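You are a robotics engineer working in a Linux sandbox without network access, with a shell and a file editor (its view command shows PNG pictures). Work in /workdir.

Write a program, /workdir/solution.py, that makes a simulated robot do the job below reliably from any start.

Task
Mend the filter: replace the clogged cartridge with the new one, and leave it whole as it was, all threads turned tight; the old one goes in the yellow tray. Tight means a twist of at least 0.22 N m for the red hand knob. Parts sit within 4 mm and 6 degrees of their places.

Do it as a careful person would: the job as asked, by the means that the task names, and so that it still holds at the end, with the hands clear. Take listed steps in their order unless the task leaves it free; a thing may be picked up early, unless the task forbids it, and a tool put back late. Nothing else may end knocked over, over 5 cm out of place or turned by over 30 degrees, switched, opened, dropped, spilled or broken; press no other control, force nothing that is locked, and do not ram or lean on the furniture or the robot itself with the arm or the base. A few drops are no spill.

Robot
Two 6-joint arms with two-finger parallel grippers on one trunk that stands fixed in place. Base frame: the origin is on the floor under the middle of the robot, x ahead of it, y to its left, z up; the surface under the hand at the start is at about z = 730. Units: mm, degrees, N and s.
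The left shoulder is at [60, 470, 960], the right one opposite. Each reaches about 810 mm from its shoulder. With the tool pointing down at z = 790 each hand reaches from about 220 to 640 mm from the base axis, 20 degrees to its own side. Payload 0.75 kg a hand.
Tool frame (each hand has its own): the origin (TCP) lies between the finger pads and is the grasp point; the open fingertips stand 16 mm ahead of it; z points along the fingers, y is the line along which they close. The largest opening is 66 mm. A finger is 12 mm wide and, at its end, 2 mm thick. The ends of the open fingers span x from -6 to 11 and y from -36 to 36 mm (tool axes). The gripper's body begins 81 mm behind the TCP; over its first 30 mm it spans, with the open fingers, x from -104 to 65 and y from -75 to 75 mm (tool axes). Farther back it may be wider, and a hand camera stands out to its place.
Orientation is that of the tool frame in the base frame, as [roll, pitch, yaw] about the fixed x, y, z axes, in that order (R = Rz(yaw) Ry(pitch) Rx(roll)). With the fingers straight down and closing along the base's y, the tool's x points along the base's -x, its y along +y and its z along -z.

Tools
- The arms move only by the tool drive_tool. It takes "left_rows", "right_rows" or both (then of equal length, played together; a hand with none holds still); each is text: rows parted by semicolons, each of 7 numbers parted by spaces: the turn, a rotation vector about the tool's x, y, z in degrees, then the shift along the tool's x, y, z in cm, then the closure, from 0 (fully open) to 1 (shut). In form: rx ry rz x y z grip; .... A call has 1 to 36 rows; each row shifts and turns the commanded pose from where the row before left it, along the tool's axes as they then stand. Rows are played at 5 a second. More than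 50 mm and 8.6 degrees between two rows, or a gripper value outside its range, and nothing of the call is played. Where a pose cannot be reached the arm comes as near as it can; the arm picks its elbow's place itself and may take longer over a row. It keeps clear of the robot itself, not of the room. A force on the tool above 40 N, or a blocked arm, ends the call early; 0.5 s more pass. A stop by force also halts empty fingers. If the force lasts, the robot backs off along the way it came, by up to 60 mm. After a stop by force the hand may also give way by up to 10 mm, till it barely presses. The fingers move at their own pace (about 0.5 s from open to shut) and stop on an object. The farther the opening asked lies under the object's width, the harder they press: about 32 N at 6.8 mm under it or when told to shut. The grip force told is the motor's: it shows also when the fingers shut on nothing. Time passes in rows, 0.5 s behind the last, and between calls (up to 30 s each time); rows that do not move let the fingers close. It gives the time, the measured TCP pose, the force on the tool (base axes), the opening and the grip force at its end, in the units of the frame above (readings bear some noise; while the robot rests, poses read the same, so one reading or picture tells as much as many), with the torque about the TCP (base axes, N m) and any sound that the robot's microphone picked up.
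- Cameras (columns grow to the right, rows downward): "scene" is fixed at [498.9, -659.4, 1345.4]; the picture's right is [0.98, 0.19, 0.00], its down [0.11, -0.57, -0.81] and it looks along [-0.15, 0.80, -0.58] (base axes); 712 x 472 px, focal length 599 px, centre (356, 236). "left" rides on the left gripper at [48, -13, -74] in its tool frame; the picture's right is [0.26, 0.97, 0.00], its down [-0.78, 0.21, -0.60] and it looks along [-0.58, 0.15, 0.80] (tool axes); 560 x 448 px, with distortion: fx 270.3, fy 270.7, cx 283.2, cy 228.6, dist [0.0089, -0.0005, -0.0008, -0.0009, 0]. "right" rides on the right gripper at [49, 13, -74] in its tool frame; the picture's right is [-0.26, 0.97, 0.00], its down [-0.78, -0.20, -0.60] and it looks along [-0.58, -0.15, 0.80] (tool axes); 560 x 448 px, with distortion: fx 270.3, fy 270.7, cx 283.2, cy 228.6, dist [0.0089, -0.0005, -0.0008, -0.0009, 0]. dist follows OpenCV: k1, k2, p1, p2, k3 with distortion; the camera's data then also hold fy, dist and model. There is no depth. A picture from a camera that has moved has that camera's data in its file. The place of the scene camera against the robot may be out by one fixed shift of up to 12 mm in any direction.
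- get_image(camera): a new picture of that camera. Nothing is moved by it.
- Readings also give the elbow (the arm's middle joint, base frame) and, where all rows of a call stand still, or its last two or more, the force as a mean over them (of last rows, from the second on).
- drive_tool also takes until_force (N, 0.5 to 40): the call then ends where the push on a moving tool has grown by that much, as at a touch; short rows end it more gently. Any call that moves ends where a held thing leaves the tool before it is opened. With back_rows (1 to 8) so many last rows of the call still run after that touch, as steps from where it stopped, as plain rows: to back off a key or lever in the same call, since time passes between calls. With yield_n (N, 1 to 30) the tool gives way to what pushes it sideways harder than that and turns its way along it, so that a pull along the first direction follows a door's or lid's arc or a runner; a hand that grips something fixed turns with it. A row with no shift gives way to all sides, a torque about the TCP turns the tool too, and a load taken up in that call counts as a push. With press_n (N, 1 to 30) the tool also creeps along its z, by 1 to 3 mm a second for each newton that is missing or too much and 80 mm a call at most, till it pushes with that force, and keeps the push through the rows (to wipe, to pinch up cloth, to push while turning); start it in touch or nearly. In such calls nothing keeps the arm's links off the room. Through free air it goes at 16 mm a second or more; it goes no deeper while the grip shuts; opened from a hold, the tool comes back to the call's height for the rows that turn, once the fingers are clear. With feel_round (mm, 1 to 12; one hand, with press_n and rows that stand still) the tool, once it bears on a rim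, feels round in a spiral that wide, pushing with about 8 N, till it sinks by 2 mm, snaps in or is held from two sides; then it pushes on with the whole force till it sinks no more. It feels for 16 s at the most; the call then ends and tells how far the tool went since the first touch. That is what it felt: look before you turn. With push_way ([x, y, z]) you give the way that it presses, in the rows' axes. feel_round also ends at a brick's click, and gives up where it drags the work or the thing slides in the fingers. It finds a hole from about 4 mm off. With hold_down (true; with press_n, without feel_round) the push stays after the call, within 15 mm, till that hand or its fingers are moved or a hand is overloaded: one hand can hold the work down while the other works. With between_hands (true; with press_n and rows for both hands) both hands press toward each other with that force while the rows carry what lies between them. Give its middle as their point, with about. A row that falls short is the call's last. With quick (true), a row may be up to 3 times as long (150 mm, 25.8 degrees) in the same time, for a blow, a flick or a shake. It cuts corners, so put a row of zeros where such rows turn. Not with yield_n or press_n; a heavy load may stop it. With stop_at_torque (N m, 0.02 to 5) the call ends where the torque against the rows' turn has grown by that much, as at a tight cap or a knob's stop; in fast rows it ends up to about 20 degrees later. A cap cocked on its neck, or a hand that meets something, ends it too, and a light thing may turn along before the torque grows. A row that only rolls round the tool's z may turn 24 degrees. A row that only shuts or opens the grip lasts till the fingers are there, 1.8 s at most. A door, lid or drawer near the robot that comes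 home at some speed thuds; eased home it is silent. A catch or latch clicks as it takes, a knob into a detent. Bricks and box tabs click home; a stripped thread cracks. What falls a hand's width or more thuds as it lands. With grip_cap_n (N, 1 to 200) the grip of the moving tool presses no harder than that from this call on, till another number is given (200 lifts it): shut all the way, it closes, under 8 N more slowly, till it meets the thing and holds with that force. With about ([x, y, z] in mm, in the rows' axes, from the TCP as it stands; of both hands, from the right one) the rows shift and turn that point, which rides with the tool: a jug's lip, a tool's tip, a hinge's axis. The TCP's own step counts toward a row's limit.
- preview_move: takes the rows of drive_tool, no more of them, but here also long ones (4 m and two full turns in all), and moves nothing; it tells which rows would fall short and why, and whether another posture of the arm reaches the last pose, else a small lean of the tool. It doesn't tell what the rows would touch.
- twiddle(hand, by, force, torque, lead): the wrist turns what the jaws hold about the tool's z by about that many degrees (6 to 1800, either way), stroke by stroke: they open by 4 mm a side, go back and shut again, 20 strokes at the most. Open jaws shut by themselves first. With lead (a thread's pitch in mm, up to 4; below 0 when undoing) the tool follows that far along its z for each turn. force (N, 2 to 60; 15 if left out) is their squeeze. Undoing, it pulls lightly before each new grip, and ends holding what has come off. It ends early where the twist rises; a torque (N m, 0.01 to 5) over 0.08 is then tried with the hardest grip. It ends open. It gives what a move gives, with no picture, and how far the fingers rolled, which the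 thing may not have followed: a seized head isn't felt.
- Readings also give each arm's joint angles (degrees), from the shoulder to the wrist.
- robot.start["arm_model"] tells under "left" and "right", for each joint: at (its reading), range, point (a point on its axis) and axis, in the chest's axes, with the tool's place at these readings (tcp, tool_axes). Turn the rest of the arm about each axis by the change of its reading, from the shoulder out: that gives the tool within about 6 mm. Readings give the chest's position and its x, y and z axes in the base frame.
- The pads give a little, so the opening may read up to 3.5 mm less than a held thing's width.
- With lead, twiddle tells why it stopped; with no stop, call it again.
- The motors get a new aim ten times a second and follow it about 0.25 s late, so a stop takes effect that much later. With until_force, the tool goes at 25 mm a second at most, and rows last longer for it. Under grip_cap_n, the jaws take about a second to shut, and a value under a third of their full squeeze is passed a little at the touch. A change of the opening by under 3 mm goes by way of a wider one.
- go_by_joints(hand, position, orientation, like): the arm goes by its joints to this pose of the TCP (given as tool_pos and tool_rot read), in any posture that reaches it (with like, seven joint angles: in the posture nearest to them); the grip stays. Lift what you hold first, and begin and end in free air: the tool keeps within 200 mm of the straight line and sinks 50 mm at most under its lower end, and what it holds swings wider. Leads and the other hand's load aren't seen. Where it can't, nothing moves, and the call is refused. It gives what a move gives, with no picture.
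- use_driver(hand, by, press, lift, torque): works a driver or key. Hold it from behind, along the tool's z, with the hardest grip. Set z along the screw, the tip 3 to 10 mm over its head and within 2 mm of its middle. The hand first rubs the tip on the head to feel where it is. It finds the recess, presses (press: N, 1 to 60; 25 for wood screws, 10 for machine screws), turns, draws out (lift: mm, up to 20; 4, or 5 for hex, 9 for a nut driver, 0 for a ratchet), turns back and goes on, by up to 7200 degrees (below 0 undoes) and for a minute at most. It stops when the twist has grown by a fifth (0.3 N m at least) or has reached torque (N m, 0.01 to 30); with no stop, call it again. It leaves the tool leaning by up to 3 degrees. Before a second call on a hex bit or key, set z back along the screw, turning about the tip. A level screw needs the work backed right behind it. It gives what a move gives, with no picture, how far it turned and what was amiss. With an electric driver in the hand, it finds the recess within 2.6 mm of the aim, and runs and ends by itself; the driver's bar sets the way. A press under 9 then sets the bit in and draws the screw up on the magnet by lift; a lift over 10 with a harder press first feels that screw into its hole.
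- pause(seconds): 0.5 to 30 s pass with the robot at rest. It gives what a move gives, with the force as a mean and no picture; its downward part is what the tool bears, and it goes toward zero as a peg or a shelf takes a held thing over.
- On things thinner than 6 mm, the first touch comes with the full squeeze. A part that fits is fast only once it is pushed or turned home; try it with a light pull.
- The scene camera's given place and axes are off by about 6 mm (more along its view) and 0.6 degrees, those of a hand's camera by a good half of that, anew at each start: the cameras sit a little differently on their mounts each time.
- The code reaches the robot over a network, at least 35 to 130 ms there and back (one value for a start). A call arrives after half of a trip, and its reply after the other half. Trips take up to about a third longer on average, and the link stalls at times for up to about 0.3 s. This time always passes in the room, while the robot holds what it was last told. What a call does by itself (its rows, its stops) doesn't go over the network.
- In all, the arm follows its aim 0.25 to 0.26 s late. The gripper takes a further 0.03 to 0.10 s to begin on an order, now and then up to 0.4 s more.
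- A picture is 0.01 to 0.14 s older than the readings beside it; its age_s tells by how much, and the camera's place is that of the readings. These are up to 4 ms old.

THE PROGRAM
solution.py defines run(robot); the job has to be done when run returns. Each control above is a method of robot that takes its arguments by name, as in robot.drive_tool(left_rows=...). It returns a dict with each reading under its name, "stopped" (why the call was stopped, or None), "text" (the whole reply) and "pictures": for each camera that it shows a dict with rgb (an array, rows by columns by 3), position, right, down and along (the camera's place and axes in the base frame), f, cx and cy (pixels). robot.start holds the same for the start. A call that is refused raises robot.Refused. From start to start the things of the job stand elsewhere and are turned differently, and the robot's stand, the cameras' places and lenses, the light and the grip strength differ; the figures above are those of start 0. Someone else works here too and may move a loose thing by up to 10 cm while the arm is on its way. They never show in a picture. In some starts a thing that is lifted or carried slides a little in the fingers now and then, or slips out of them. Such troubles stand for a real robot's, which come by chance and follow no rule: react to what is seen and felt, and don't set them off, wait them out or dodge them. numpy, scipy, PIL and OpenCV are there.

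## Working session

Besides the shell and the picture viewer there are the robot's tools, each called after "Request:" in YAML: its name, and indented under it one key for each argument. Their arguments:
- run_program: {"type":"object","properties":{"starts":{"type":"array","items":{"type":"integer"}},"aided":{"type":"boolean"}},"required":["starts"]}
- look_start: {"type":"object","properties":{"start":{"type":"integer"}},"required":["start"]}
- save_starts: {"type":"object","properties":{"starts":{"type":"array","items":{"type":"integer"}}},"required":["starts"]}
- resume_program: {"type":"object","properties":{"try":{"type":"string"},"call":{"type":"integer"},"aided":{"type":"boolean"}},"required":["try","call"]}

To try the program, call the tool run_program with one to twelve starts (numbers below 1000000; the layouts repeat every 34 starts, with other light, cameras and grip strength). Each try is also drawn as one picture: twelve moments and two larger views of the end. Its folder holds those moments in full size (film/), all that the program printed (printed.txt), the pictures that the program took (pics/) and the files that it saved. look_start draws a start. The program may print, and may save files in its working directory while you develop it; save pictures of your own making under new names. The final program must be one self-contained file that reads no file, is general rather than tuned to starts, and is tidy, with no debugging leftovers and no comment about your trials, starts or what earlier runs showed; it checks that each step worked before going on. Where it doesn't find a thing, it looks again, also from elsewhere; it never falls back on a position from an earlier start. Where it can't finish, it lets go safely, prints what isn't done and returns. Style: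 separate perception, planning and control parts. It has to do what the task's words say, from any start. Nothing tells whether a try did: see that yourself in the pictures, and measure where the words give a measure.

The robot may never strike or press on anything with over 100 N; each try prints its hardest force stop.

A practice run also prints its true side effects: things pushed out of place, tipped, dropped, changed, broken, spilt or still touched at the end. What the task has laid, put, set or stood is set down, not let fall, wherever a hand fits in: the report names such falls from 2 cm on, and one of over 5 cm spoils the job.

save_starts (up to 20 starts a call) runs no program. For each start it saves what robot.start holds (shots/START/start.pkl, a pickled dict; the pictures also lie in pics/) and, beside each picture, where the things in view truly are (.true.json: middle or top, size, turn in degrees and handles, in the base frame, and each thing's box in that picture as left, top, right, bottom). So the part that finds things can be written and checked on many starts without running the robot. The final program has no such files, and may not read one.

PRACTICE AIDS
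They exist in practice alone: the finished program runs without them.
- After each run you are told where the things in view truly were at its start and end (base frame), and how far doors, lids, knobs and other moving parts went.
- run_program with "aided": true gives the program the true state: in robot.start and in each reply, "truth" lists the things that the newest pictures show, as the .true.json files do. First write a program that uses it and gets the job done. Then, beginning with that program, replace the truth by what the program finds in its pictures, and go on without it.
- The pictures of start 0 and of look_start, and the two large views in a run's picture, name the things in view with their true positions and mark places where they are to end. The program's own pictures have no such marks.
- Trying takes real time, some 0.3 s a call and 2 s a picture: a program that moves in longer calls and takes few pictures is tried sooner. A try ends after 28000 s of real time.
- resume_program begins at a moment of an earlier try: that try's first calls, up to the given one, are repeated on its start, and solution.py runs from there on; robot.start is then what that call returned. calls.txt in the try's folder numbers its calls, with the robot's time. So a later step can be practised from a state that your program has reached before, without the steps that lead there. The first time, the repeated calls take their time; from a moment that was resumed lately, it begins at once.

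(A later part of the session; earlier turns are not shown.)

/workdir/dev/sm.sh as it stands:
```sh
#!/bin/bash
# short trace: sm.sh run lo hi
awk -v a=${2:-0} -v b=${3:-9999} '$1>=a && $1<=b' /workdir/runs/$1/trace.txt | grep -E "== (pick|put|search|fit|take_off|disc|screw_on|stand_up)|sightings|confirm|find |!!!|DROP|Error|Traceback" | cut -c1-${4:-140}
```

Request:
run_program:
  starts: [35,38,41,42,43,44,61,64]
  aided: true

```text
start 35: the program ran to its end; ended at 478 s after 240 calls; force stops 0; side effects: none; picture: runs/021_start35/film.png
truly, at the start (base frame, mm): new cartridge middle [643.0, -184.0, 756.0], turned 89.0 degrees; filter hood middle [470.0, -100.0, 834.0], turned -90.0 degrees; red hand knob middle [470.0, -100.0, 885.0], turned -90.0 degrees; clogged cartridge middle [470.0, -100.0, 804.0], turned -90.0 degrees; yellow tray top [470.0, 145.0, 746.0], turned -90.0 degrees; yellow tray middle [470.0, 145.0, 757.0], turned -90.0 degrees; dust filter pot middle [470.0, -100.0, 813.0], turned -90.0 degrees; filter kit board middle [460.0, -100.0, 736.0], turned -90.0 degrees
truly, at the end (base frame, mm): new cartridge middle [471.0, -99.0, 804.0], turned 166.0 degrees; filter hood middle [470.0, -99.0, 834.0], turned -91.0 degrees; red hand knob middle [470.0, -100.0, 885.0], turned -11.0 degrees; clogged cartridge middle [471.0, 143.0, 788.0], turned -58.0 degrees; yellow tray top [470.0, 145.0, 746.0], turned -90.0 degrees; dust filter pot middle [470.0, -100.0, 813.0], turned -90.0 degrees; filter kit board middle [460.0, -100.0, 736.0], turned -90.0 degrees; spindle leaflet middle [574.0, 630.0, 863.0], turned -90.0 degrees; yellow tray middle [470.0, 145.0, 757.0], turned -90.0 degrees
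93 DROP hood
151 DROP hood
152 fit the hood: the hood slipped out of the fingers
DONE

start 38: the program ran to its end; ended at 627 s after 305 calls; force stops 0; side effects: none; picture: runs/021_start38/film.png
truly, at the start (base frame, mm): new cartridge middle [601.0, -220.0, 756.0], turned 88.0 degrees; filter hood middle [420.0, -50.0, 834.0], turned -90.0 degrees; red hand knob middle [420.0, -50.0, 885.0], turned -90.0 degrees; clogged cartridge middle [420.0, -50.0, 804.0], turned -90.0 degrees; yellow tray top [420.0, 195.0, 746.0], turned -90.0 degrees; yellow tray middle [420.0, 195.0, 757.0], turned -90.0 degrees; dust filter pot middle [420.0, -50.0, 813.0], turned -90.0 degrees; filter kit board middle [410.0, -50.0, 736.0], turned -90.0 degrees
truly, at the end (base frame, mm): new cartridge middle [421.0, -47.0, 804.0], turned -37.0 degrees; filter hood middle [421.0, -48.0, 834.0], turned -88.0 degrees; red hand knob middle [421.0, -48.0, 885.0], turned 73.0 degrees; clogged cartridge middle [422.0, 193.0, 788.0], turned -109.0 degrees; yellow tray top [420.0, 195.0, 746.0], turned -90.0 degrees; dust filter pot middle [421.0, -48.0, 813.0], turned -90.0 degrees; filter kit board middle [410.0, -49.0, 736.0], turned -90.0 degrees; yellow tray middle [420.0, 195.0, 757.0], turned -90.0 degrees; spindle leaflet middle [523.0, 680.0, 863.0], turned -90.0 degrees
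11 stand up the new cartridge: the new cartridge slipped out of the fingers
40 stand up the new cartridge: the new cartridge slipped out of the fingers
117 DROP hood
118 take off the hood: the hood slipped out of the fingers
175 DROP new cartridge
208 DROP knob
209 screw on the knob: the knob slipped out of the fingers
DONE

start 41: the program ran to its end; ended at 556 s after 290 calls; force stops 0; side effects: none; picture: runs/021_start41/film.png
truly, at the start (base frame, mm): new cartridge middle [598.0, -36.0, 756.0], turned -89.0 degrees; filter hood middle [420.0, 50.0, 834.0], turned -90.0 degrees; red hand knob middle [420.0, 50.0, 885.0], turned -90.0 degrees; clogged cartridge middle [420.0, 50.0, 804.0], turned -90.0 degrees; yellow tray top [420.0, 295.0, 746.0], turned -90.0 degrees; dust filter pot middle [420.0, 50.0, 813.0], turned -90.0 degrees; filter kit board middle [410.0, 50.0, 736.0], turned -90.0 degrees; yellow tray middle [420.0, 295.0, 757.0], turned -90.0 degrees
truly, at the end (base frame, mm): new cartridge middle [423.0, 49.0, 804.0], turned -47.0 degrees; filter hood middle [421.0, 50.0, 834.0], turned -94.0 degrees; red hand knob middle [422.0, 50.0, 885.0], turned 80.0 degrees; clogged cartridge middle [420.0, 292.0, 788.0], turned -70.0 degrees; yellow tray top [420.0, 295.0, 746.0], turned -90.0 degrees; dust filter pot middle [422.0, 50.0, 813.0], turned -92.0 degrees; yellow tray middle [420.0, 295.0, 757.0], turned -90.0 degrees; filter kit board middle [410.0, 50.0, 736.0], turned -90.0 degrees
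truly, parts that move: blue mailer left back ear turns from 90 (shut) to 0 (open) degrees: 0 at the start, 0 to 0 on the way, 0 at the end; blue mailer left outer wall turns from 90 (shut) to 0 (open) degrees: -0 at the start, -0 to -0 on the way, -0 at the end; blue mailer left lid wing turns from 90 (shut) to 0 (open) degrees: 0 at the start, 0 to 0 on the way, 0 at the end; blue mailer left inner wall turns from 90 (shut) to 0 (open) degrees: 0 at the start, 0 to 0 on the way, 0 at the end
172 DROP knob
DONE

start 42: the program ran to its end; ended at 640 s after 323 calls; force stops 0; side effects: none; picture: runs/021_start42/film.png
truly, at the start (base frame, mm): new cartridge middle [647.0, -208.0, 756.0], turned 90.0 degrees; filter hood middle [470.0, 50.0, 834.0], turned -90.0 degrees; red hand knob middle [470.0, 50.0, 885.0], turned -90.0 degrees; clogged cartridge middle [470.0, 50.0, 804.0], turned -90.0 degrees; yellow tray top [470.0, 295.0, 746.0], turned -90.0 degrees; dust filter pot middle [470.0, 50.0, 813.0], turned -90.0 degrees; filter kit board middle [460.0, 50.0, 736.0], turned -90.0 degrees; yellow tray middle [470.0, 295.0, 757.0], turned -90.0 degrees
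truly, at the end (base frame, mm): new cartridge middle [467.0, 49.0, 804.0], turned 34.0 degrees; filter hood middle [468.0, 48.0, 834.0], turned 60.0 degrees; red hand knob middle [468.0, 48.0, 885.0], turned -135.0 degrees; clogged cartridge middle [472.0, 294.0, 788.0], turned -69.0 degrees; yellow tray top [470.0, 295.0, 746.0], turned -90.0 degrees; dust filter pot middle [468.0, 48.0, 813.0], turned -92.0 degrees; yellow tray middle [470.0, 295.0, 757.0], turned -90.0 degrees; filter kit board middle [460.0, 50.0, 736.0], turned -90.0 degrees; pad carton middle [165.0, -580.0, 738.0], turned -86.0 degrees; blue mailer left inner wall middle [165.0, -686.0, 731.0], turned to 0.0 degrees (shut 90.0, open 0.0); blue mailer left wall top middle [165.0, -720.0, 731.0], turned to 0.0 degrees (shut 90.0, open 0.0)
truly, parts that move: blue mailer left inner wall turns from 90 (shut) to 0 (open) degrees: 0 at the start, 0 to 0 on the way, 0 at the end; blue mailer left wall top turns from 90 (shut) to 0 (open) degrees: 0 at the start, 0 to 0 on the way, 0 at the end
163 DROP hood
164 fit the hood: the hood slipped out of the fingers
191 DROP knob
192 screw on the knob: the knob slipped out of the fingers
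220 DROP knob
221 screw on the knob: the knob slipped out of the fingers
DONE

start 43: the program ran to its end; ended at 1632 s after 766 calls; force stops 0; side effects: none; picture: runs/021_start43/film.png
truly, at the start (base frame, mm): new cartridge middle [330.0, -152.0, 784.0], turned -132.0 degrees; filter hood middle [420.0, 0.0, 834.0], turned -90.0 degrees; red hand knob middle [420.0, 0.0, 885.0], turned -90.0 degrees; clogged cartridge middle [420.0, 0.0, 804.0], turned -90.0 degrees; yellow tray top [420.0, 245.0, 746.0], turned -90.0 degrees; dust filter pot middle [420.0, 0.0, 813.0], turned -90.0 degrees; filter kit board middle [410.0, 0.0, 736.0], turned -90.0 degrees; yellow tray middle [420.0, 245.0, 757.0], turned -90.0 degrees
truly, at the end (base frame, mm): new cartridge middle [421.0, 1.0, 804.0], turned -121.0 degrees; filter hood middle [420.0, 1.0, 834.0], turned -101.0 degrees; red hand knob middle [351.0, -120.0, 754.0], turned -98.0 degrees; clogged cartridge middle [421.0, 243.0, 788.0], turned -160.0 degrees; yellow tray top [420.0, 245.0, 746.0], turned -90.0 degrees; dust filter pot middle [420.0, 0.0, 813.0], turned -90.0 degrees; filter kit board middle [410.0, 0.0, 736.0], turned -90.0 degrees; yellow tray middle [420.0, 245.0, 757.0], turned -90.0 degrees; spindle leaflet middle [524.0, 730.0, 863.0], turned -90.0 degrees
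truly, parts that move: blue mailer left inner wall turns from 90 (shut) to 0 (open) degrees: 0 at the start, 0 to 0 on the way, 0 at the end; blue mailer left outer wall turns from 90 (shut) to 0 (open) degrees: -0 at the start, -0 to -0 on the way, -0 at the end; blue mailer left lid wing turns from 90 (shut) to 0 (open) degrees: 0 at the start, 0 to 0 on the way, 0 at the end
58 DROP knob
59 take off the knob: the knob slipped out of the fingers
181 take off the knob: the knob could not be picked up
357 screw on the knob: the knob could not be picked up
456 screw on the knob: the knob could not be picked up
557 screw on the knob: the knob could not be picked up
658 screw on the knob: the knob could not be picked up
762 screw on the knob: the knob could not be picked up
Not done: screw on the knob

start 44: the program ran to its end; ended at 311 s after 150 calls; force stops 0; side effects: filter old was dropped, not set down; picture: runs/021_start44/film.png
truly, at the start (base frame, mm): new cartridge middle [602.0, -150.0, 756.0], turned 96.0 degrees; filter hood middle [420.0, 100.0, 834.0], turned -90.0 degrees; red hand knob middle [420.0, 100.0, 885.0], turned -90.0 degrees; clogged cartridge middle [420.0, 100.0, 804.0], turned -90.0 degrees; yellow tray top [420.0, 345.0, 746.0], turned -90.0 degrees; yellow tray middle [420.0, 345.0, 757.0], turned -90.0 degrees; dust filter pot middle [420.0, 100.0, 813.0], turned -90.0 degrees; filter kit board middle [410.0, 100.0, 736.0], turned -90.0 degrees
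truly, at the end (base frame, mm): new cartridge middle [332.0, -22.0, 784.0], turned 118.0 degrees; filter hood middle [342.0, 220.0, 780.0], turned -58.0 degrees; red hand knob middle [455.0, 222.0, 757.0], turned -8.0 degrees; clogged cartridge middle [621.0, 184.0, 757.0], turned 2.0 degrees; yellow tray top [420.0, 345.0, 746.0], turned -90.0 degrees; dust filter pot middle [420.0, 100.0, 813.0], turned -90.0 degrees; filter kit board middle [410.0, 100.0, 736.0], turned -90.0 degrees; yellow tray middle [420.0, 345.0, 757.0], turned -90.0 degrees; blue mailer left lid wing middle [290.0, -725.0, 731.0], turned to 0.0 degrees (shut 90.0, open 0.0); blue mailer left back ear middle [202.0, -715.0, 731.0], turned to 0.0 degrees (shut 90.0, open 0.0)
truly, parts that move: blue mailer left lid wing turns from 90 (shut) to 0 (open) degrees: 0 at the start, 0 to 0 on the way, 0 at the end; blue mailer left back ear turns from 90 (shut) to 0 (open) degrees: 0 at the start, 0 to 0 on the way, 0 at the end
100 DROP hood
101 take off the hood: the hood slipped out of the fingers
128 DROP old cartridge
129 put the old cartridge in the tray: the old cartridge slipped out of the fingers
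137 put the old cartridge in the tray: the old cartridge is out of reach
140 put the old cartridge in the tray: the old cartridge is out of reach
143 put the old cartridge in the tray: the old cartridge is out of reach
146 put the old cartridge in the tray: the old cartridge is out of reach
Not done: put the old cartridge in the tray

start 61: the program ran to its end; ended at 525 s after 265 calls; force stops 0; side effects: none; picture: runs/021_start61/film.png
truly, at the start (base frame, mm): new cartridge middle [497.0, -338.0, 756.0], turned -1.0 degrees; filter hood middle [420.0, 50.0, 834.0], turned -90.0 degrees; red hand knob middle [420.0, 50.0, 885.0], turned -90.0 degrees; clogged cartridge middle [420.0, 50.0, 804.0], turned -90.0 degrees; yellow tray top [420.0, 295.0, 746.0], turned -90.0 degrees; dust filter pot middle [420.0, 50.0, 813.0], turned -90.0 degrees; yellow tray middle [420.0, 295.0, 757.0], turned -90.0 degrees; filter kit board middle [410.0, 50.0, 736.0], turned -90.0 degrees
truly, at the end (base frame, mm): new cartridge middle [425.0, 57.0, 804.0], turned 92.0 degrees; filter hood middle [425.0, 56.0, 834.0], turned -89.0 degrees; red hand knob middle [424.0, 57.0, 885.0], turned 47.0 degrees; clogged cartridge middle [422.0, 293.0, 788.0], turned -79.0 degrees; yellow tray top [420.0, 295.0, 746.0], turned -90.0 degrees; dust filter pot middle [424.0, 57.0, 813.0], turned -86.0 degrees; yellow tray middle [420.0, 295.0, 757.0], turned -90.0 degrees; filter kit board middle [410.0, 50.0, 736.0], turned -90.0 degrees; blue mailer left inner wall middle [115.0, -686.0, 731.0], turned to 0.0 degrees (shut 90.0, open 0.0)
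truly, parts that move: blue mailer left inner wall turns from 90 (shut) to 0 (open) degrees: 0 at the start, 0 to 0 on the way, 0 at the end; blue mailer left outer wall turns from 90 (shut) to 0 (open) degrees: -0 at the start, -0 to -0 on the way, -0 at the end; blue mailer left lid wing turns from 90 (shut) to 0 (open) degrees: 0 at the start, 0 to 0 on the way, 0 at the end
117 DROP new cartridge
136 fit the new cartridge: the new cartridge does not go down on its seat
157 DROP new cartridge
158 fit the new cartridge: the new cartridge slipped out of the fingers
203 DROP knob
DONE

start 64: the program ran to its end; ended at 516 s after 250 calls; force stops 0; side effects: none; picture: runs/021_start64/film.png
truly, at the start (base frame, mm): new cartridge middle [495.0, -81.0, 784.0], turned -168.0 degrees; filter hood middle [470.0, 50.0, 834.0], turned -90.0 degrees; red hand knob middle [470.0, 50.0, 885.0], turned -90.0 degrees; clogged cartridge middle [470.0, 50.0, 804.0], turned -90.0 degrees; yellow tray top [470.0, 295.0, 746.0], turned -90.0 degrees; dust filter pot middle [470.0, 50.0, 813.0], turned -90.0 degrees; filter kit board middle [460.0, 50.0, 736.0], turned -90.0 degrees; yellow tray middle [470.0, 295.0, 757.0], turned -90.0 degrees
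truly, at the end (base frame, mm): new cartridge middle [471.0, 48.0, 804.0], turned -175.0 degrees; filter hood middle [471.0, 49.0, 834.0], turned -110.0 degrees; red hand knob middle [471.0, 49.0, 885.0], turned -94.0 degrees; clogged cartridge middle [473.0, 293.0, 788.0], turned -59.0 degrees; dust filter pot middle [471.0, 49.0, 813.0], turned -90.0 degrees; yellow tray middle [470.0, 295.0, 757.0], turned -90.0 degrees; pad carton middle [165.0, -580.0, 738.0], turned -86.0 degrees; filter kit board middle [460.0, 50.0, 736.0], turned -90.0 degrees; blue mailer left inner wall middle [165.0, -686.0, 731.0], turned to 0.0 degrees (shut 90.0, open 0.0); blue mailer left wall top middle [165.0, -720.0, 731.0], turned to 0.0 degrees (shut 90.0, open 0.0)
truly, parts that move: blue mailer left inner wall turns from 90 (shut) to 0 (open) degrees: 0 at the start, 0 to 0 on the way, 0 at the end; blue mailer left wall top turns from 90 (shut) to 0 (open) degrees: 0 at the start, 0 to 0 on the way, 0 at the end
138 DROP hood
139 fit the hood: the hood slipped out of the fingers
170 DROP knob
171 screw on the knob: the knob slipped out of the fingers
DONE
```

```bash
cd /workdir; dev/sm.sh 021_start43 55 125 170; echo; dev/sm.sh 021_start44 125 140 170; echo; awk '$1>=5 && $1<=12' runs/021_start38/trace.txt | cut -c1-230
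```

```text
58 == put right [ -30. -250.  742.]
58 DROP knob 0 21
59 !!! take off the knob: the knob slipped out of the fingers
63   find knob False [ -29.9 -245.5  793.6] tilt1 y-100 T(10 158 754 y148 t180)
63 == search knob 
63   sightings knob T(10 158 754 y148 t180)
65   sightings knob T(10 158 754 y148 t180)
67   sightings knob T(10 158 754 y148 t180)
69   sightings knob T(10 158 754 y148 t180)
71   sightings knob T(10 158 754 y148 t180)
73   sightings knob T(10 158 754 y148 t180)
75   sightings knob T(10 158 754 y148 t180)
77   sightings knob T(10 158 754 y148 t180)
79   sightings knob [  7. 152. 754.]t0 [  7. 152. 754.]t0 T(10 158 754 y148 t180)
82   sightings knob T(10 158 754 y148 t180)
82   confirm knob True [ 10.  158.5 747.3] tilt3 T(10 158 754 y148 t180)
82 == take_off knob
82 == pick left knob 
89 == put left [-160.  -30.  730.]
95 == pick right knob 
103 == put right [  20. -130.  742.]
109 == pick right knob 
115 == put right [  20. -130.  742.]
121 == pick right knob 

128 DROP old cartridge 6 20
129 !!! put the old cartridge in the tray: the old cartridge slipped out of the fingers
133   find old cartridge False [  0.9 243.  835.2] tilt1 y40 T(201 84 757 y2 t90)
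133 == search old cartridge 
133   sightings old cartridge T(201 84 757 y2 t90)
135   sightings old cartridge [200.  83. 758.]t89 [201.  83. 757.]t89 [175.  88. 770.]t90 T(201 84 757 y2 t90)
137   sightings old cartridge [204.  85. 755.]t86 [204.  85. 755.]t86 [205.  86. 754.]t92 T(201 84 757 y2 t90)
137   confirm old cartridge True [202.6  85.4 756.6] tilt91 T(201 84 757 y2 t90)
137 == discard_old
137 !!! put the old cartridge in the tray: the old cartridge is out of reach
140 == discard_old
140 !!! put the old cartridge in the tray: the old cartridge is out of reach

5   look r 1 b71/89 pl31/33 dq[ 0.  -0.1  0.1 -0.1 -1.7  1.4] err[-0.2  0.1 -0.  -2.  -1.9 -1.9] pot[-0.8 -0.3] y-0.3 T(0 0 813 y-90 t0) 
5   follow new cartridge True [ 181.1 -170.   753.7] tilt91 T(181 -170 756 y88 t90)
6 r t22.6 r10 p[ 154.6 -167.9  755.4] q[ 27.3  54.5  61.5  -5.2  57.2 146.5] F[2.8 1.5 0.6] Tz0.05 w66.0 tilt[ 9.4 -0.1]  
7   look r 0 b9/20 pl6/11 dq[ 0.  -0.1  0.1 -0.1 -1.7  1.4] err[-0.2  0.1 -0.  -2.  -1.9 -1.9] pot[-0.8 -0.3] y-0.3 T(0 0 813 y-90 t0) 
7   follow new cartridge True [ 181.  -170.2  754. ] tilt92 T(181 -170 756 y88 t90)
8 r t24.0 r4 p[ 152.6 -169.2  754.1] q[ 27.4  54.5  61.8  -5.4  57.4 146.3] F[ 1.3  0.7 -0.2] Tz0.03 w66.0 tilt[ 9.1 -0.5]  
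9 r t25.4 r3 p[ 151.7 -169.2  754.2] q[ 27.4  54.5  61.7  -5.3  57.8 146.3] F[2.2 1.8 0. ] Tz0.02 w51.2 tilt[ 8.8 -0.6]  
9 == lift_off right
10 r t27.5 r8 p[ 149.9 -169.9  780.5] q[ 27.4  51.8  61.6  -5.2  61.1 146.3] F[ 0.9 -0.1 -1. ] Tz0.02 w51.2 held[ 136.8 -169.3  781.5][57.2 -2.4]  
10 == put right [  42.5 -160.   768.5]
10 == hover right [  42.5 -160.   768.5]
11 r t30.4 r33 p[ 105.7 -163.8  782.4] q[28.9 47.9 68.4 -1.3 63.8 81.6] F[-3.3 -2.  -0.2] Tz0.01 w41.6 tilt[ 1.8 -0.5]  stopped in row 12 (right hand): the held thing left the tool; the commanded pose is now the measured one
11 !!! stand up the new cartridge: the new cartridge slipped out of the fingers
11 checkpoint trouble
11 == recover
11 == come_clear
12 r t31.2 r1 p[ 106.9 -164.2  782.7] q[29.  47.9 68.5 -1.8 63.6 81.8] F[ 0.2  0.6 -0.1] Tz0.06 w41.6 tilt[ 2.2 -0.7]  
```

View /workdir/runs/021_start44/film.png

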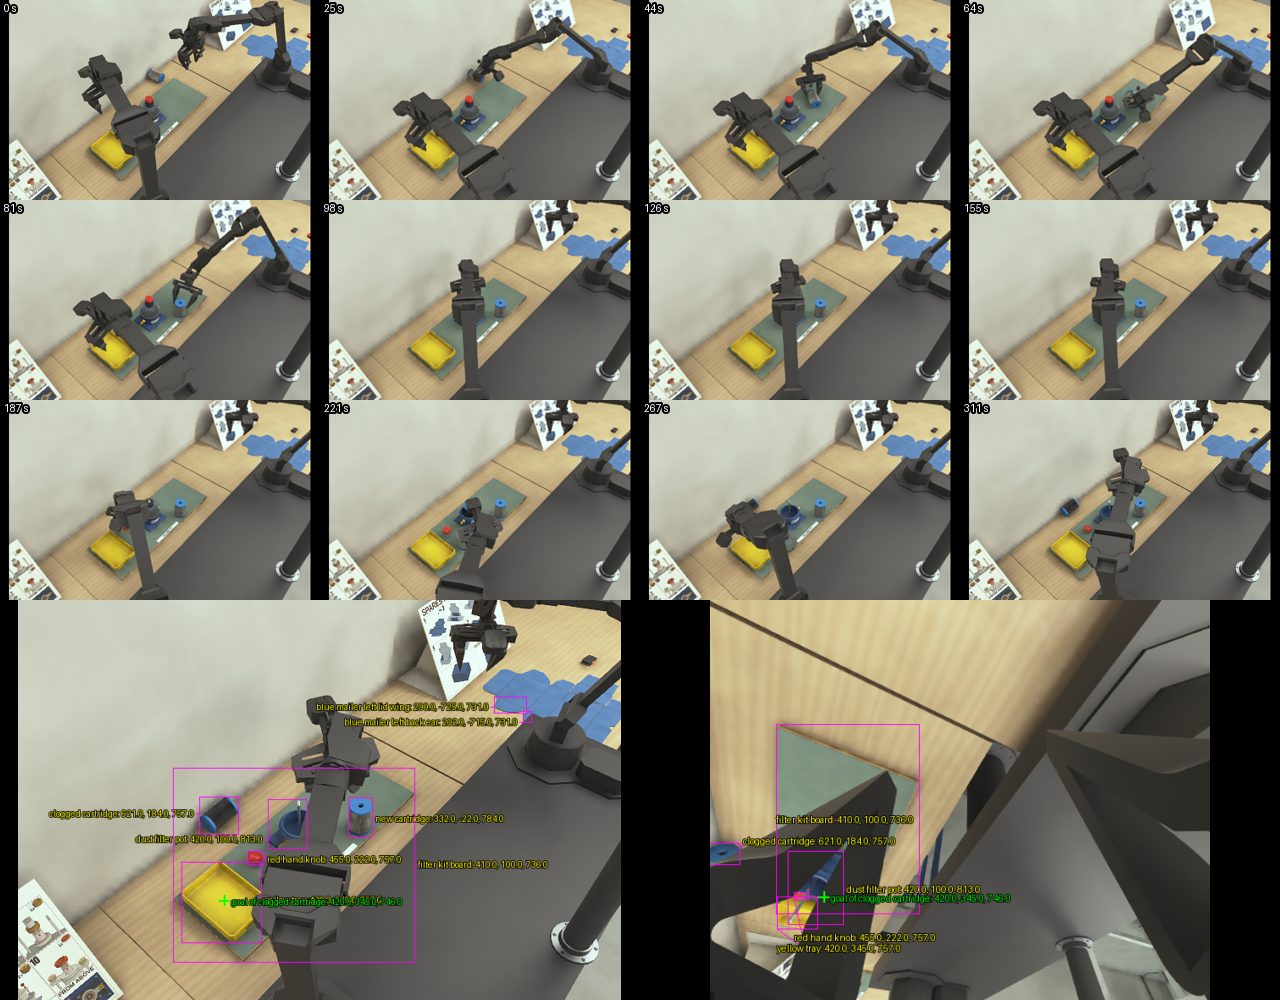

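```bash
cd /workdir; awk '$1>=82 && $1<=116' runs/021_start43/trace.txt | grep -v "^[0-9]* [lr] t" | cut -c1-250 | sed 's/dq\[[^]]*\] err\[[^]]*\]//' | head -50; grep -ho "T(\(19[5-9]\|2[0-9][0-9]\) [^)]*)" runs/*/trace.txt | sort | uniq -c; cat dev/v.py; python3 dev/v.py 3 1.0 021_start43:79 021_start43:82 021_start43:84 021_start43:86 021_start43:91 021_start43:95
```

```text
82   look l 1 b143/193 pl40/42  pot[-0.2  0.4] y-0.1 T(0 0 813 y-90 t0) 
82   sightings knob T(10 158 754 y148 t180)
82   confirm knob True [ 10.  158.5 747.3] tilt3 T(10 158 754 y148 t180)
82 == take_off knob
82 == fetch knob right
82 == pass_on knob right
82 == pick left knob 
84   look l 0 b27/59 pl0/0  pot[-0.2  0.4] y-0.1 T(0 0 813 y-90 t0) 
84   follow knob True [ 12.9 157.3 748.9] tilt0 T(10 158 754 y148 t180)
87   look l 0 b3/48 pl0/0  pot[-0.2  0.4] y-0.1 T(0 0 813 y-90 t0) 
87   follow knob True [ 12.8 157.3 750.1] tilt0 T(10 158 754 y148 t180)
88 == lift_off left
89 == put left [-160.  -30.  730.]
89 == hover left [-160.  -30.  730.]
91   look l 0 b25/84 pl38/38  pot[-0.2  0.4] y-0.1 T(0 0 813 y-90 t0) hold[-0.2  0.1 -0. ] lean0.3,-0.1 mid[-156.7  -28.9  774.9] T(-162 -28 782 y62 t180)
91 == set_down left [-160.  -30.  730.]
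95   look l 1 b90/97 pl47/68  pot[-1.3  0.4] y0.5 T(0 0 813 y-90 t0) 
95   follow knob True [-163.9  -29.7  733.7] tilt1 T(-164 -29 742 y62 t180)
95 == pass_on knob right
95 == pick right knob 
98   look r 1 b94/126 pl54/68  pot[-1.2  1.6] y0.6 T(0 0 813 y-90 t0) 
98   follow knob True [-164.   -29.7  733.7] tilt0 T(-164 -29 742 y62 t180)
101   look r 1 b60/85 pl68/69  pot[-1.9  1.8] y0.7 T(0 0 813 y-90 t0) 
101   follow knob True [-164.3  -29.6  734.2] tilt0 T(-164 -29 742 y62 t180)
102 == lift_off right
103 == put right [  20. -130.  742.]
103 == hover right [  20. -130.  742.]
105   look r 1 b42/54 pl0/0  pot[-1.9  1.8] y0.7 T(0 0 813 y-90 t0) hold[ 0.3 -0.1  0. ] lean0.1,0.0 mid[  18.3 -127.9  791.8] T(19 -128 799 y-28 t179)
105 == set_down right [  20. -130.  742.]
109   look r 1 b60/68 pl0/0  pot[-1.9  1.8] y0.7 T(0 0 813 y-90 t0) 
109   follow knob True [  18.7 -129.7  747. ] tilt1 T(19 -129 754 y-28 t180)
109 == pass_on knob right
109 == pick right knob 
111   look r 1 b60/68 pl0/0  pot[-1.9  1.8] y0.7 T(0 0 813 y-90 t0) 
111   follow knob True [  18.8 -129.5  746.8] tilt0 T(19 -129 754 y-28 t180)
113   look r 1 b52/54 pl0/0  pot[-1.9  1.8] y0.7 T(0 0 813 y-90 t0) 
113   follow knob True [  18.7 -129.4  746.9] tilt0 T(19 -129 754 y-28 t180)
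114 == lift_off right
115 == put right [  20. -130.  742.]
115 == hover right [  20. -130.  742.]
      9 T(201 84 757 y2 t90)
import sys; __name__='x'
exec(open('/workdir/dev/vl.py').read())
C={}; ims=[]
for a in sys.argv[3:]:
    r,n,*pl=a.split(':'); C[r]=C.get(r) or looks(r); l=C[r][int(n)]; ims.append(overlay(l,float(sys.argv[2]),bool(pl)))
show(ims,int(sys.argv[1]))Traceback (most recent call last):
  File "/workdir/dev/v.py", line 5, in <module>
    r,n,*pl=a.split(':'); C[r]=C.get(r) or looks(r); l=C[r][int(n)]; ims.append(overlay(l,float(sys.argv[2]),bool(pl)))
                                                       ~~~~^^^^^^^^
KeyError: 86
```

View /tmp/m.png

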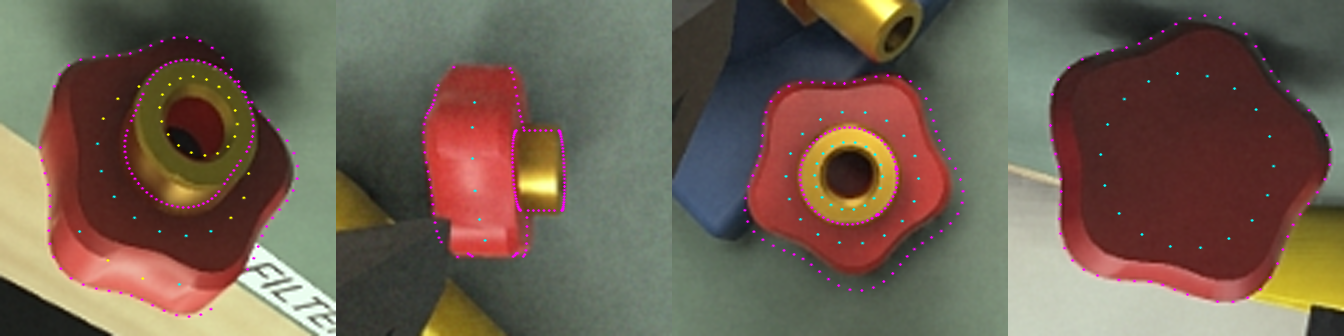

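```bash
cd /workdir; cat dev/vl.py | head -50; python3 dev/v.py 3 0.75 021_start43:63 021_start43:65 021_start43:79 021_start43:82 021_start43:84 021_start43:91; cat src/b_vision.py
```

```text
"""view logged looks with the model drawn in: vl.py run cols scale n1 n2 ..."""
exec(open('/workdir/dev/lib.py').read())
def P_(d): return d and Pose(d['p'],d['R'])
def looks(run): return {l['n']:l for l in loadlog(run)[1] if l['n'] or l['side']=='left'}
def pic_of(l,hold=True):
    cam=HandCamera(P_(l['mount'])); cam.gain=l['gain']; cam.finger_count=999
    p=cam.prepare(l['data'],l['width']); p.camera=P_(l['tool'])@cam.mount; sc=Scene(); sc.pot=P_(l['pot'])
    for part in sc.parts: part.pose=P_(l['parts'][part.name])
    held=next((q for q in sc.parts if q.name==l['part']),None)
    if held: held.pose=P_(l['tool'])@P_(l['hold'])
    return p,sc,cam,held
def overlay(l,S=1,plain=False,box=None):
    p,sc,cam,held=pic_of(l); eye=p.camera.p
    e=board_edges(eye)+pot_edges(sc.pot.inverse()(eye)).placed(sc.pot); vis=lambda pts: p.project(pts[p.camera.inverse()(pts)[:,2]>10])
    parts=[q.edges(q.pose.inverse()(eye)).placed(q.pose).points for q in sc.parts if q.pose is not None]
    return draw(p,[] if plain else [vis(e.points),vis(np.vstack(parts))],S=S,text=f"{l['n']} {l['side']} {l['part']}",box=box)
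if __name__=='__main__':
    L=looks(sys.argv[1]); show([overlay(L[abs(int(n))],float(sys.argv[3]),n.startswith('-')) for n in sys.argv[4:]],int(sys.argv[2]))
# ======================================================================================
# Perception: pictures, model edges and fitting
# ======================================================================================

COLOURS = {
    "board": (122, 141, 127), "wood": (195, 176, 138), "wall": (186, 187, 173),
    "label": (225, 230, 225), "pot": (62, 80, 125), "tray": (225, 220, 65),
    "knob": (205, 75, 70), "cap": (65, 130, 195), "black": (40, 40, 38),
    "neck": (65, 64, 62), "brass": (200, 160, 50), "steel": (170, 170, 165),
    "paper": (80, 77, 68), "dirt": (33, 33, 30),
}
GLOSSY, PLEATED = ("knob",), ("paper", "dirt")


def tone(rgb):
    """Colour as (damped brightness, capped redness, blueness), little changed by light and glare."""
    red, green, blue = np.moveaxis(np.log(np.asarray(rgb, np.float32) + 10), -1, 0)
    return np.stack([0.35 * green, np.minimum(red - green, 0.65), blue - green], -1)


TONES = {name: tone(rgb) for name, rgb in COLOURS.items()}
TONES[None] = np.full(3, np.nan, np.float32)


def alike(tones, wanted):
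    """Whether tones are the wanted ones; a grey has to be met more closely than a strong colour."""
    off, strength = tones - wanted, 0.3 * norm(wanted[..., 1:])
    return np.hypot(off[..., 0] / (0.25 + strength), norm(off[..., 1:]) / (0.08 + strength)) < 1


def sample(image, pixels):
    pixels = pixels.astype(np.float32)
    return cv2.remap(image, pixels[..., 0], pixels[..., 1], cv2.INTER_LINEAR, borderMode=cv2.BORDER_REPLICATE)


class Picture:
    """One picture with its lens; `camera` is the camera's pose as far as it is known."""

    def __init__(self, data, gain=1.0):
        self.rgb = np.asarray(data["rgb"], np.float32) * np.float32(gain)
        self.size = vec(*self.rgb.shape[1::-1])
        self.focal = vec(data["f"], data.get("fy", data["f"]))
        self.centre = vec(data["cx"], data["cy"]) - 0.5
        self.dist = np.array(data.get("dist", np.zeros(5)), float)
        axes = np.column_stack([data["right"], data["down"], data["along"]])
        self.told = Pose(data["position"], Rotation.from_matrix(axes).as_matrix())
        self.camera = self.told
        self.tones = tone(cv2.GaussianBlur(self.rgb, (0, 0), 1.0))
        self.covered = np.zeros(self.rgb.shape[:2], np.uint8)

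    def pixels(self, seen):
        """Where points that are given in the camera's frame show."""
        depth = np.maximum(seen[..., 2], 1e-3)
        x, y = seen[..., 0] / depth, seen[..., 1] / depth
        k1, k2, p1, p2 = self.dist[:4]
        r2 = np.minimum(x * x + y * y, 6)
        radial = 1 + r2 * (k1 + k2 * r2)
        bent = np.stack([x * radial + 2 * p1 * x * y + p2 * (r2 + 2 * x * x),
                         y * radial + 2 * p2 * x * y + p1 * (r2 + 2 * y * y)], -1)
        return bent * self.focal + self.centre

    def project(self, points):
        return self.pixels(self.camera.inverse()(points))

    def shows(self, pixels, margin=3):
        inside = ((pixels > margin) & (pixels < self.size - 1 - margin)).all(-1)
        index = np.where(inside[..., None], pixels, 0).round().astype(int)
        return inside & (self.covered[index[..., 1], index[..., 0]] == 0)

    def hull(self, seen):
        """The outline of a body, given by points in the camera's frame."""
        return cv2.convexHull(np.clip(self.pixels(seen), -3000, 3000).astype(np.int32))

    def cover(self, seen, rim=4):
        """Leaves out the part of the picture that this body hides."""
        hull = self.hull(seen)
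        cv2.fillConvexPoly(self.covered, hull, 1)
        cv2.polylines(self.covered, [hull], True, 1, 2 * rim)

    def rays(self, pixels):
        K = np.array([[self.focal[0], 0, self.centre[0]], [0, self.focal[1], self.centre[1]], [0, 0, 1]])
        flat = cv2.undistortPoints(np.asarray(pixels, float).reshape(-1, 1, 2), K, self.dist)[:, 0]
        return np.column_stack([flat, np.ones(len(flat))]) @ self.camera.R.T

    def on_level(self, pixels, z):
        """The points at height z that show at these pixels."""
        rays = self.rays(pixels)
        return self.camera.p + rays * ((z - self.camera.p[2]) / np.minimum(rays[:, 2:], -1e-3))


class Edges:
    """Points on a model's edges: tangent, the way to the inner side, and both sides' tones."""

    def __init__(self, points=(), tangents=EX, inward=EY, inner=None, outer=None):
        self.points = np.asarray(points, float).reshape(-1, 3)
        parts = [TONES[t] if t is None or isinstance(t, str) else t for t in (inner, outer)]
        self.tangents, self.inward, self.inner, self.outer = (
            np.broadcast_to(part, self.points.shape) for part in (tangents, inward, *parts))

    def _parts(self):
        return self.points, self.tangents, self.inward, self.inner, self.outer

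    def __len__(self):
        return len(self.points)

    def __getitem__(self, chosen):
        return Edges(*(part[chosen] for part in self._parts()))

    def __add__(self, other):
        return Edges(*(np.vstack(pair) for pair in zip(self._parts(), other._parts())))

    def placed(self, pose):
        return Edges(pose(self.points), self.tangents @ pose.R.T, self.inward @ pose.R.T, self.inner, self.outer)


def line_edge(a, b, inward, inner, outer, count):
    a, b = np.asarray(a, float), np.asarray(b, float)
    share = (np.arange(count)[:, None] + 0.5) / count
    return Edges(a + share * (b - a), unit(b - a), np.asarray(inward, float), inner, outer)


def behind_cylinder(points, eye, foot, radius, height):
    """Which points an upright cylinder hides from the eye."""
    way = eye - points
    rise = np.where(abs(way[:, 2]) < 1e-6, 1e-6, way[:, 2])
    span = np.sort(np.clip([(foot[2] + h - points[:, 2]) / rise for h in (0, height)], 0, 1), axis=0)
    offset = points[:, :2] - foot[:2]
    nearest = np.clip(-(offset * way[:, :2]).sum(1) / ((way[:, :2] ** 2).sum(1) + 1e-9), *span)
    return (norm(offset + nearest[:, None] * way[:, :2]) < radius) & (span[1] > span[0])


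def edge_frames(picture, edges, to_camera):
    """Each edge point's pixel, its outward normal and tangent there, and whether it is in view."""
    seen = to_camera(edges.points)
    at = picture.pixels(seen)
    along = unit(picture.pixels(to_camera(edges.points + 0.3 * edges.tangents)) - at)
    normal = np.column_stack([-along[:, 1], along[:, 0]])
    inward = picture.pixels(to_camera(edges.points + 0.3 * edges.inward)) - at
    normal *= np.where((normal * inward).sum(1) > 0, -1, 1)[:, None]
    return at, normal, along, (seen[:, 2] > 15) & picture.shows(at)


def edge_score(a, b, inner, outer):
    """How well tones a and b fit the two sides of an edge; an unknown outer side is any other tone."""
    least = np.where(np.isnan(outer[..., 0]), 0.26, 0.12)
    outer = np.where(np.isnan(outer), b, outer)
    step = inner - outer
    size = np.maximum(norm(step), least)
    strength = ((a - b) * step).sum(-1) / size ** 2
    astray = norm(a - b - strength[..., None] * step) / size
    misfit = np.maximum(norm(a - inner), norm(b - outer)) / (0.17 + 0.25 * size)
    return np.clip(strength, 0, 1.2) * np.exp(-0.5 * ((astray / 0.6) ** 2 + misfit ** 2))


def find_edges(picture, at, normal, along, inner, outer, reach):
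    """Searches along each normal; gives the edge's offset in pixels and how well it fits."""
    gap = 4
    steps = np.arange(-reach - 3, reach + 3.01, 0.5)
    line = at[:, None] + steps[:, None] * normal[:, None]
    profile = sum(sample(picture.rgb, line + k * along[:, None]) for k in (-1.2, 0, 1.2)) / 3
    tones = tone(profile)
    score = edge_score(tones[:, :-2 * gap], tones[:, 2 * gap:], inner[:, None], outer[:, None])
    best = (score * np.exp(-0.5 * (steps[gap:-gap] / (1.5 * reach)) ** 2)).argmax(1)
    rows = np.arange(len(at))
    contrast = profile[rows, best] - profile[rows, best + 2 * gap]
    slope = -gaussian_filter1d((profile * contrast[:, None]).sum(2), 1.6, axis=1, order=1, mode="nearest")
    near = abs(np.arange(len(steps)) - (best + gap)[:, None]) <= gap
    peak = np.clip(np.where(near, slope, -np.inf).argmax(1), 1, len(steps) - 2)
    before, top, after = (slope[rows, peak + k] for k in (-1, 0, 1))
    fine = np.clip(0.5 * (before - after) / np.minimum(before - 2 * top + after, -1e-9), -1, 1)
    return steps[peak] + 0.5 * fine, score[rows, best] * (top >= before) * (top >= after)


class Estimate:
    """A pose with the covariance of its turn and shift."""

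    def __init__(self, pose, covariance):
        self.pose, self.covariance = pose, covariance


class Match:
    """How many of a model's edge points were looked for in a picture, and how many agree."""

    def __init__(self, count, tried):
        self.count, self.tried, self.share = count, tried, count / max(tried, 1)


def spread(*deviations):
    return np.diag(np.square(np.array(deviations, float)))


SEARCH_STAGES = ((18, 6), (12, 4), (8, 2), (5, 1), (3, 0.6), (2, 0.4))     # reach and tolerance in pixels


GLARE = 0.15        # the weight of an outline that is found too far in, where glare hides a glossy part's rim

Pairs = namedtuple("Pairs", "points found normals glossy tried")


def fit_poses(priors, views, reach=12):
    """Refines several estimates together; gives them and a Match for each view.

    A view is (picture, model, place): model(eye) gives the edges that show from a point in the
    model's frame, and place(*poses) maps that frame into the camera's.
    """
    prior = block_diag(*(np.linalg.inv(estimate.covariance) for estimate in priors))
    twist = np.zeros(len(prior))

    def poses(guess):
        return [estimate.pose.nudged(part) for estimate, part in zip(priors, guess.reshape(-1, 6))]

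    def misses(guess):
        moved = poses(guess)
        return [((picture.pixels(place(*moved)(pair.points)) - pair.found) * pair.normals).sum(1)
                for (picture, _, place), pair in zip(views, pairs)]

    for search, tolerance in (stage for stage in SEARCH_STAGES if stage[0] <= reach):
        pairs = [pair_edges(picture, model, place(*poses(twist)), search) for picture, model, place in views]
        miss = np.concatenate(misses(twist))
        J = np.column_stack([(np.concatenate(misses(twist + 1e-3 * e)) - miss) / 1e-3 for e in np.eye(len(twist))])
        glossy = np.concatenate([pair.glossy for pair in pairs])
        for _ in range(4):
            weight = np.where(glossy & (miss > 0.3), GLARE, 1) / (1 + (miss / tolerance) ** 2)
            information = J.T @ (weight[:, None] * J) + prior
            step = -np.linalg.solve(information, J.T @ (weight * miss) + prior @ twist)
            twist, miss = twist + step, miss + J @ step
    covariance = np.linalg.inv(information)
    estimates = [Estimate(pose, covariance[6 * k:6 * k + 6, 6 * k:6 * k + 6]) for k, pose in enumerate(poses(twist))]
    matches = []
    for miss, (picture, _, place), pair in zip(misses(twist), views, pairs):
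        tolerance = np.maximum(0.8, 0.5 * picture.focal[0] / place(*poses(twist))(pair.points)[:, 2])
        matches.append(Match(int((abs(miss - 0.5 * tolerance * pair.glossy) < tolerance).sum()), pair.tried))
    return estimates, matches


def pair_edges(picture, model, to_camera, reach):
    """A model's points, the pixels where their edges were found, the normals there, and how many should show."""
    edges = model(to_camera.inverse().p)
    at, normal, along, shown = edge_frames(picture, edges, to_camera)
    edges, at, normal, along = edges[shown], at[shown], normal[shown], along[shown]
    if not len(edges):
        return Pairs(edges.points, at, normal, np.zeros(0, bool), 0)
    offset, score = find_edges(picture, at, normal, along, edges.inner, edges.outer, reach)
    good = score > 0.2
    glossy, ragged = (np.any([(edges.inner == TONES[name]).all(1) for name in names], 0) for names in (GLOSSY, PLEATED))
    return Pairs(edges.points[good], (at + offset[:, None] * normal)[good], normal[good], glossy[good], (~ragged).sum())


def rate_guesses(picture, model, places, gap=4):
    """How well a model's edges agree with the picture at each of many similar places in the camera's frame."""
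    middle = places[len(places) // 2]
    edges = model(middle.inverse().p)
    if not len(edges):
        return np.zeros(len(places))
    normal = edge_frames(picture, edges, middle)[1]
    seen = np.array([place(edges.points) for place in places])
    at = picture.pixels(seen)
    score = edge_score(sample(picture.tones, at - gap * normal), sample(picture.tones, at + gap * normal),
                       edges.inner, edges.outer)
    return (score * (seen[..., 2] > 15) * picture.shows(at)).sum(1)


def fit_pose(picture, model, place, covariance, guesses, reach=8, gap=4):
    """Takes the best of the guesses at one pose and refines it; gives an Estimate and a Match."""
    best = rate_guesses(picture, model, [place(guess) for guess in guesses], gap).argmax() if len(guesses) > 1 else 0
    estimates, matches = fit_poses([Estimate(guesses[best], covariance)], [(picture, model, place)], reach)
    return estimates[0], matches[0]


def grid(*spans):
    """All combinations of offsets; each span is (largest offset, step). The middle row is zero."""
    axes = [np.arange(-(reach // step), reach // step + 1) * step for reach, step in spans]
    return np.stack(np.meshgrid(*axes, indexing="ij"), -1).reshape(-1, len(spans))
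```

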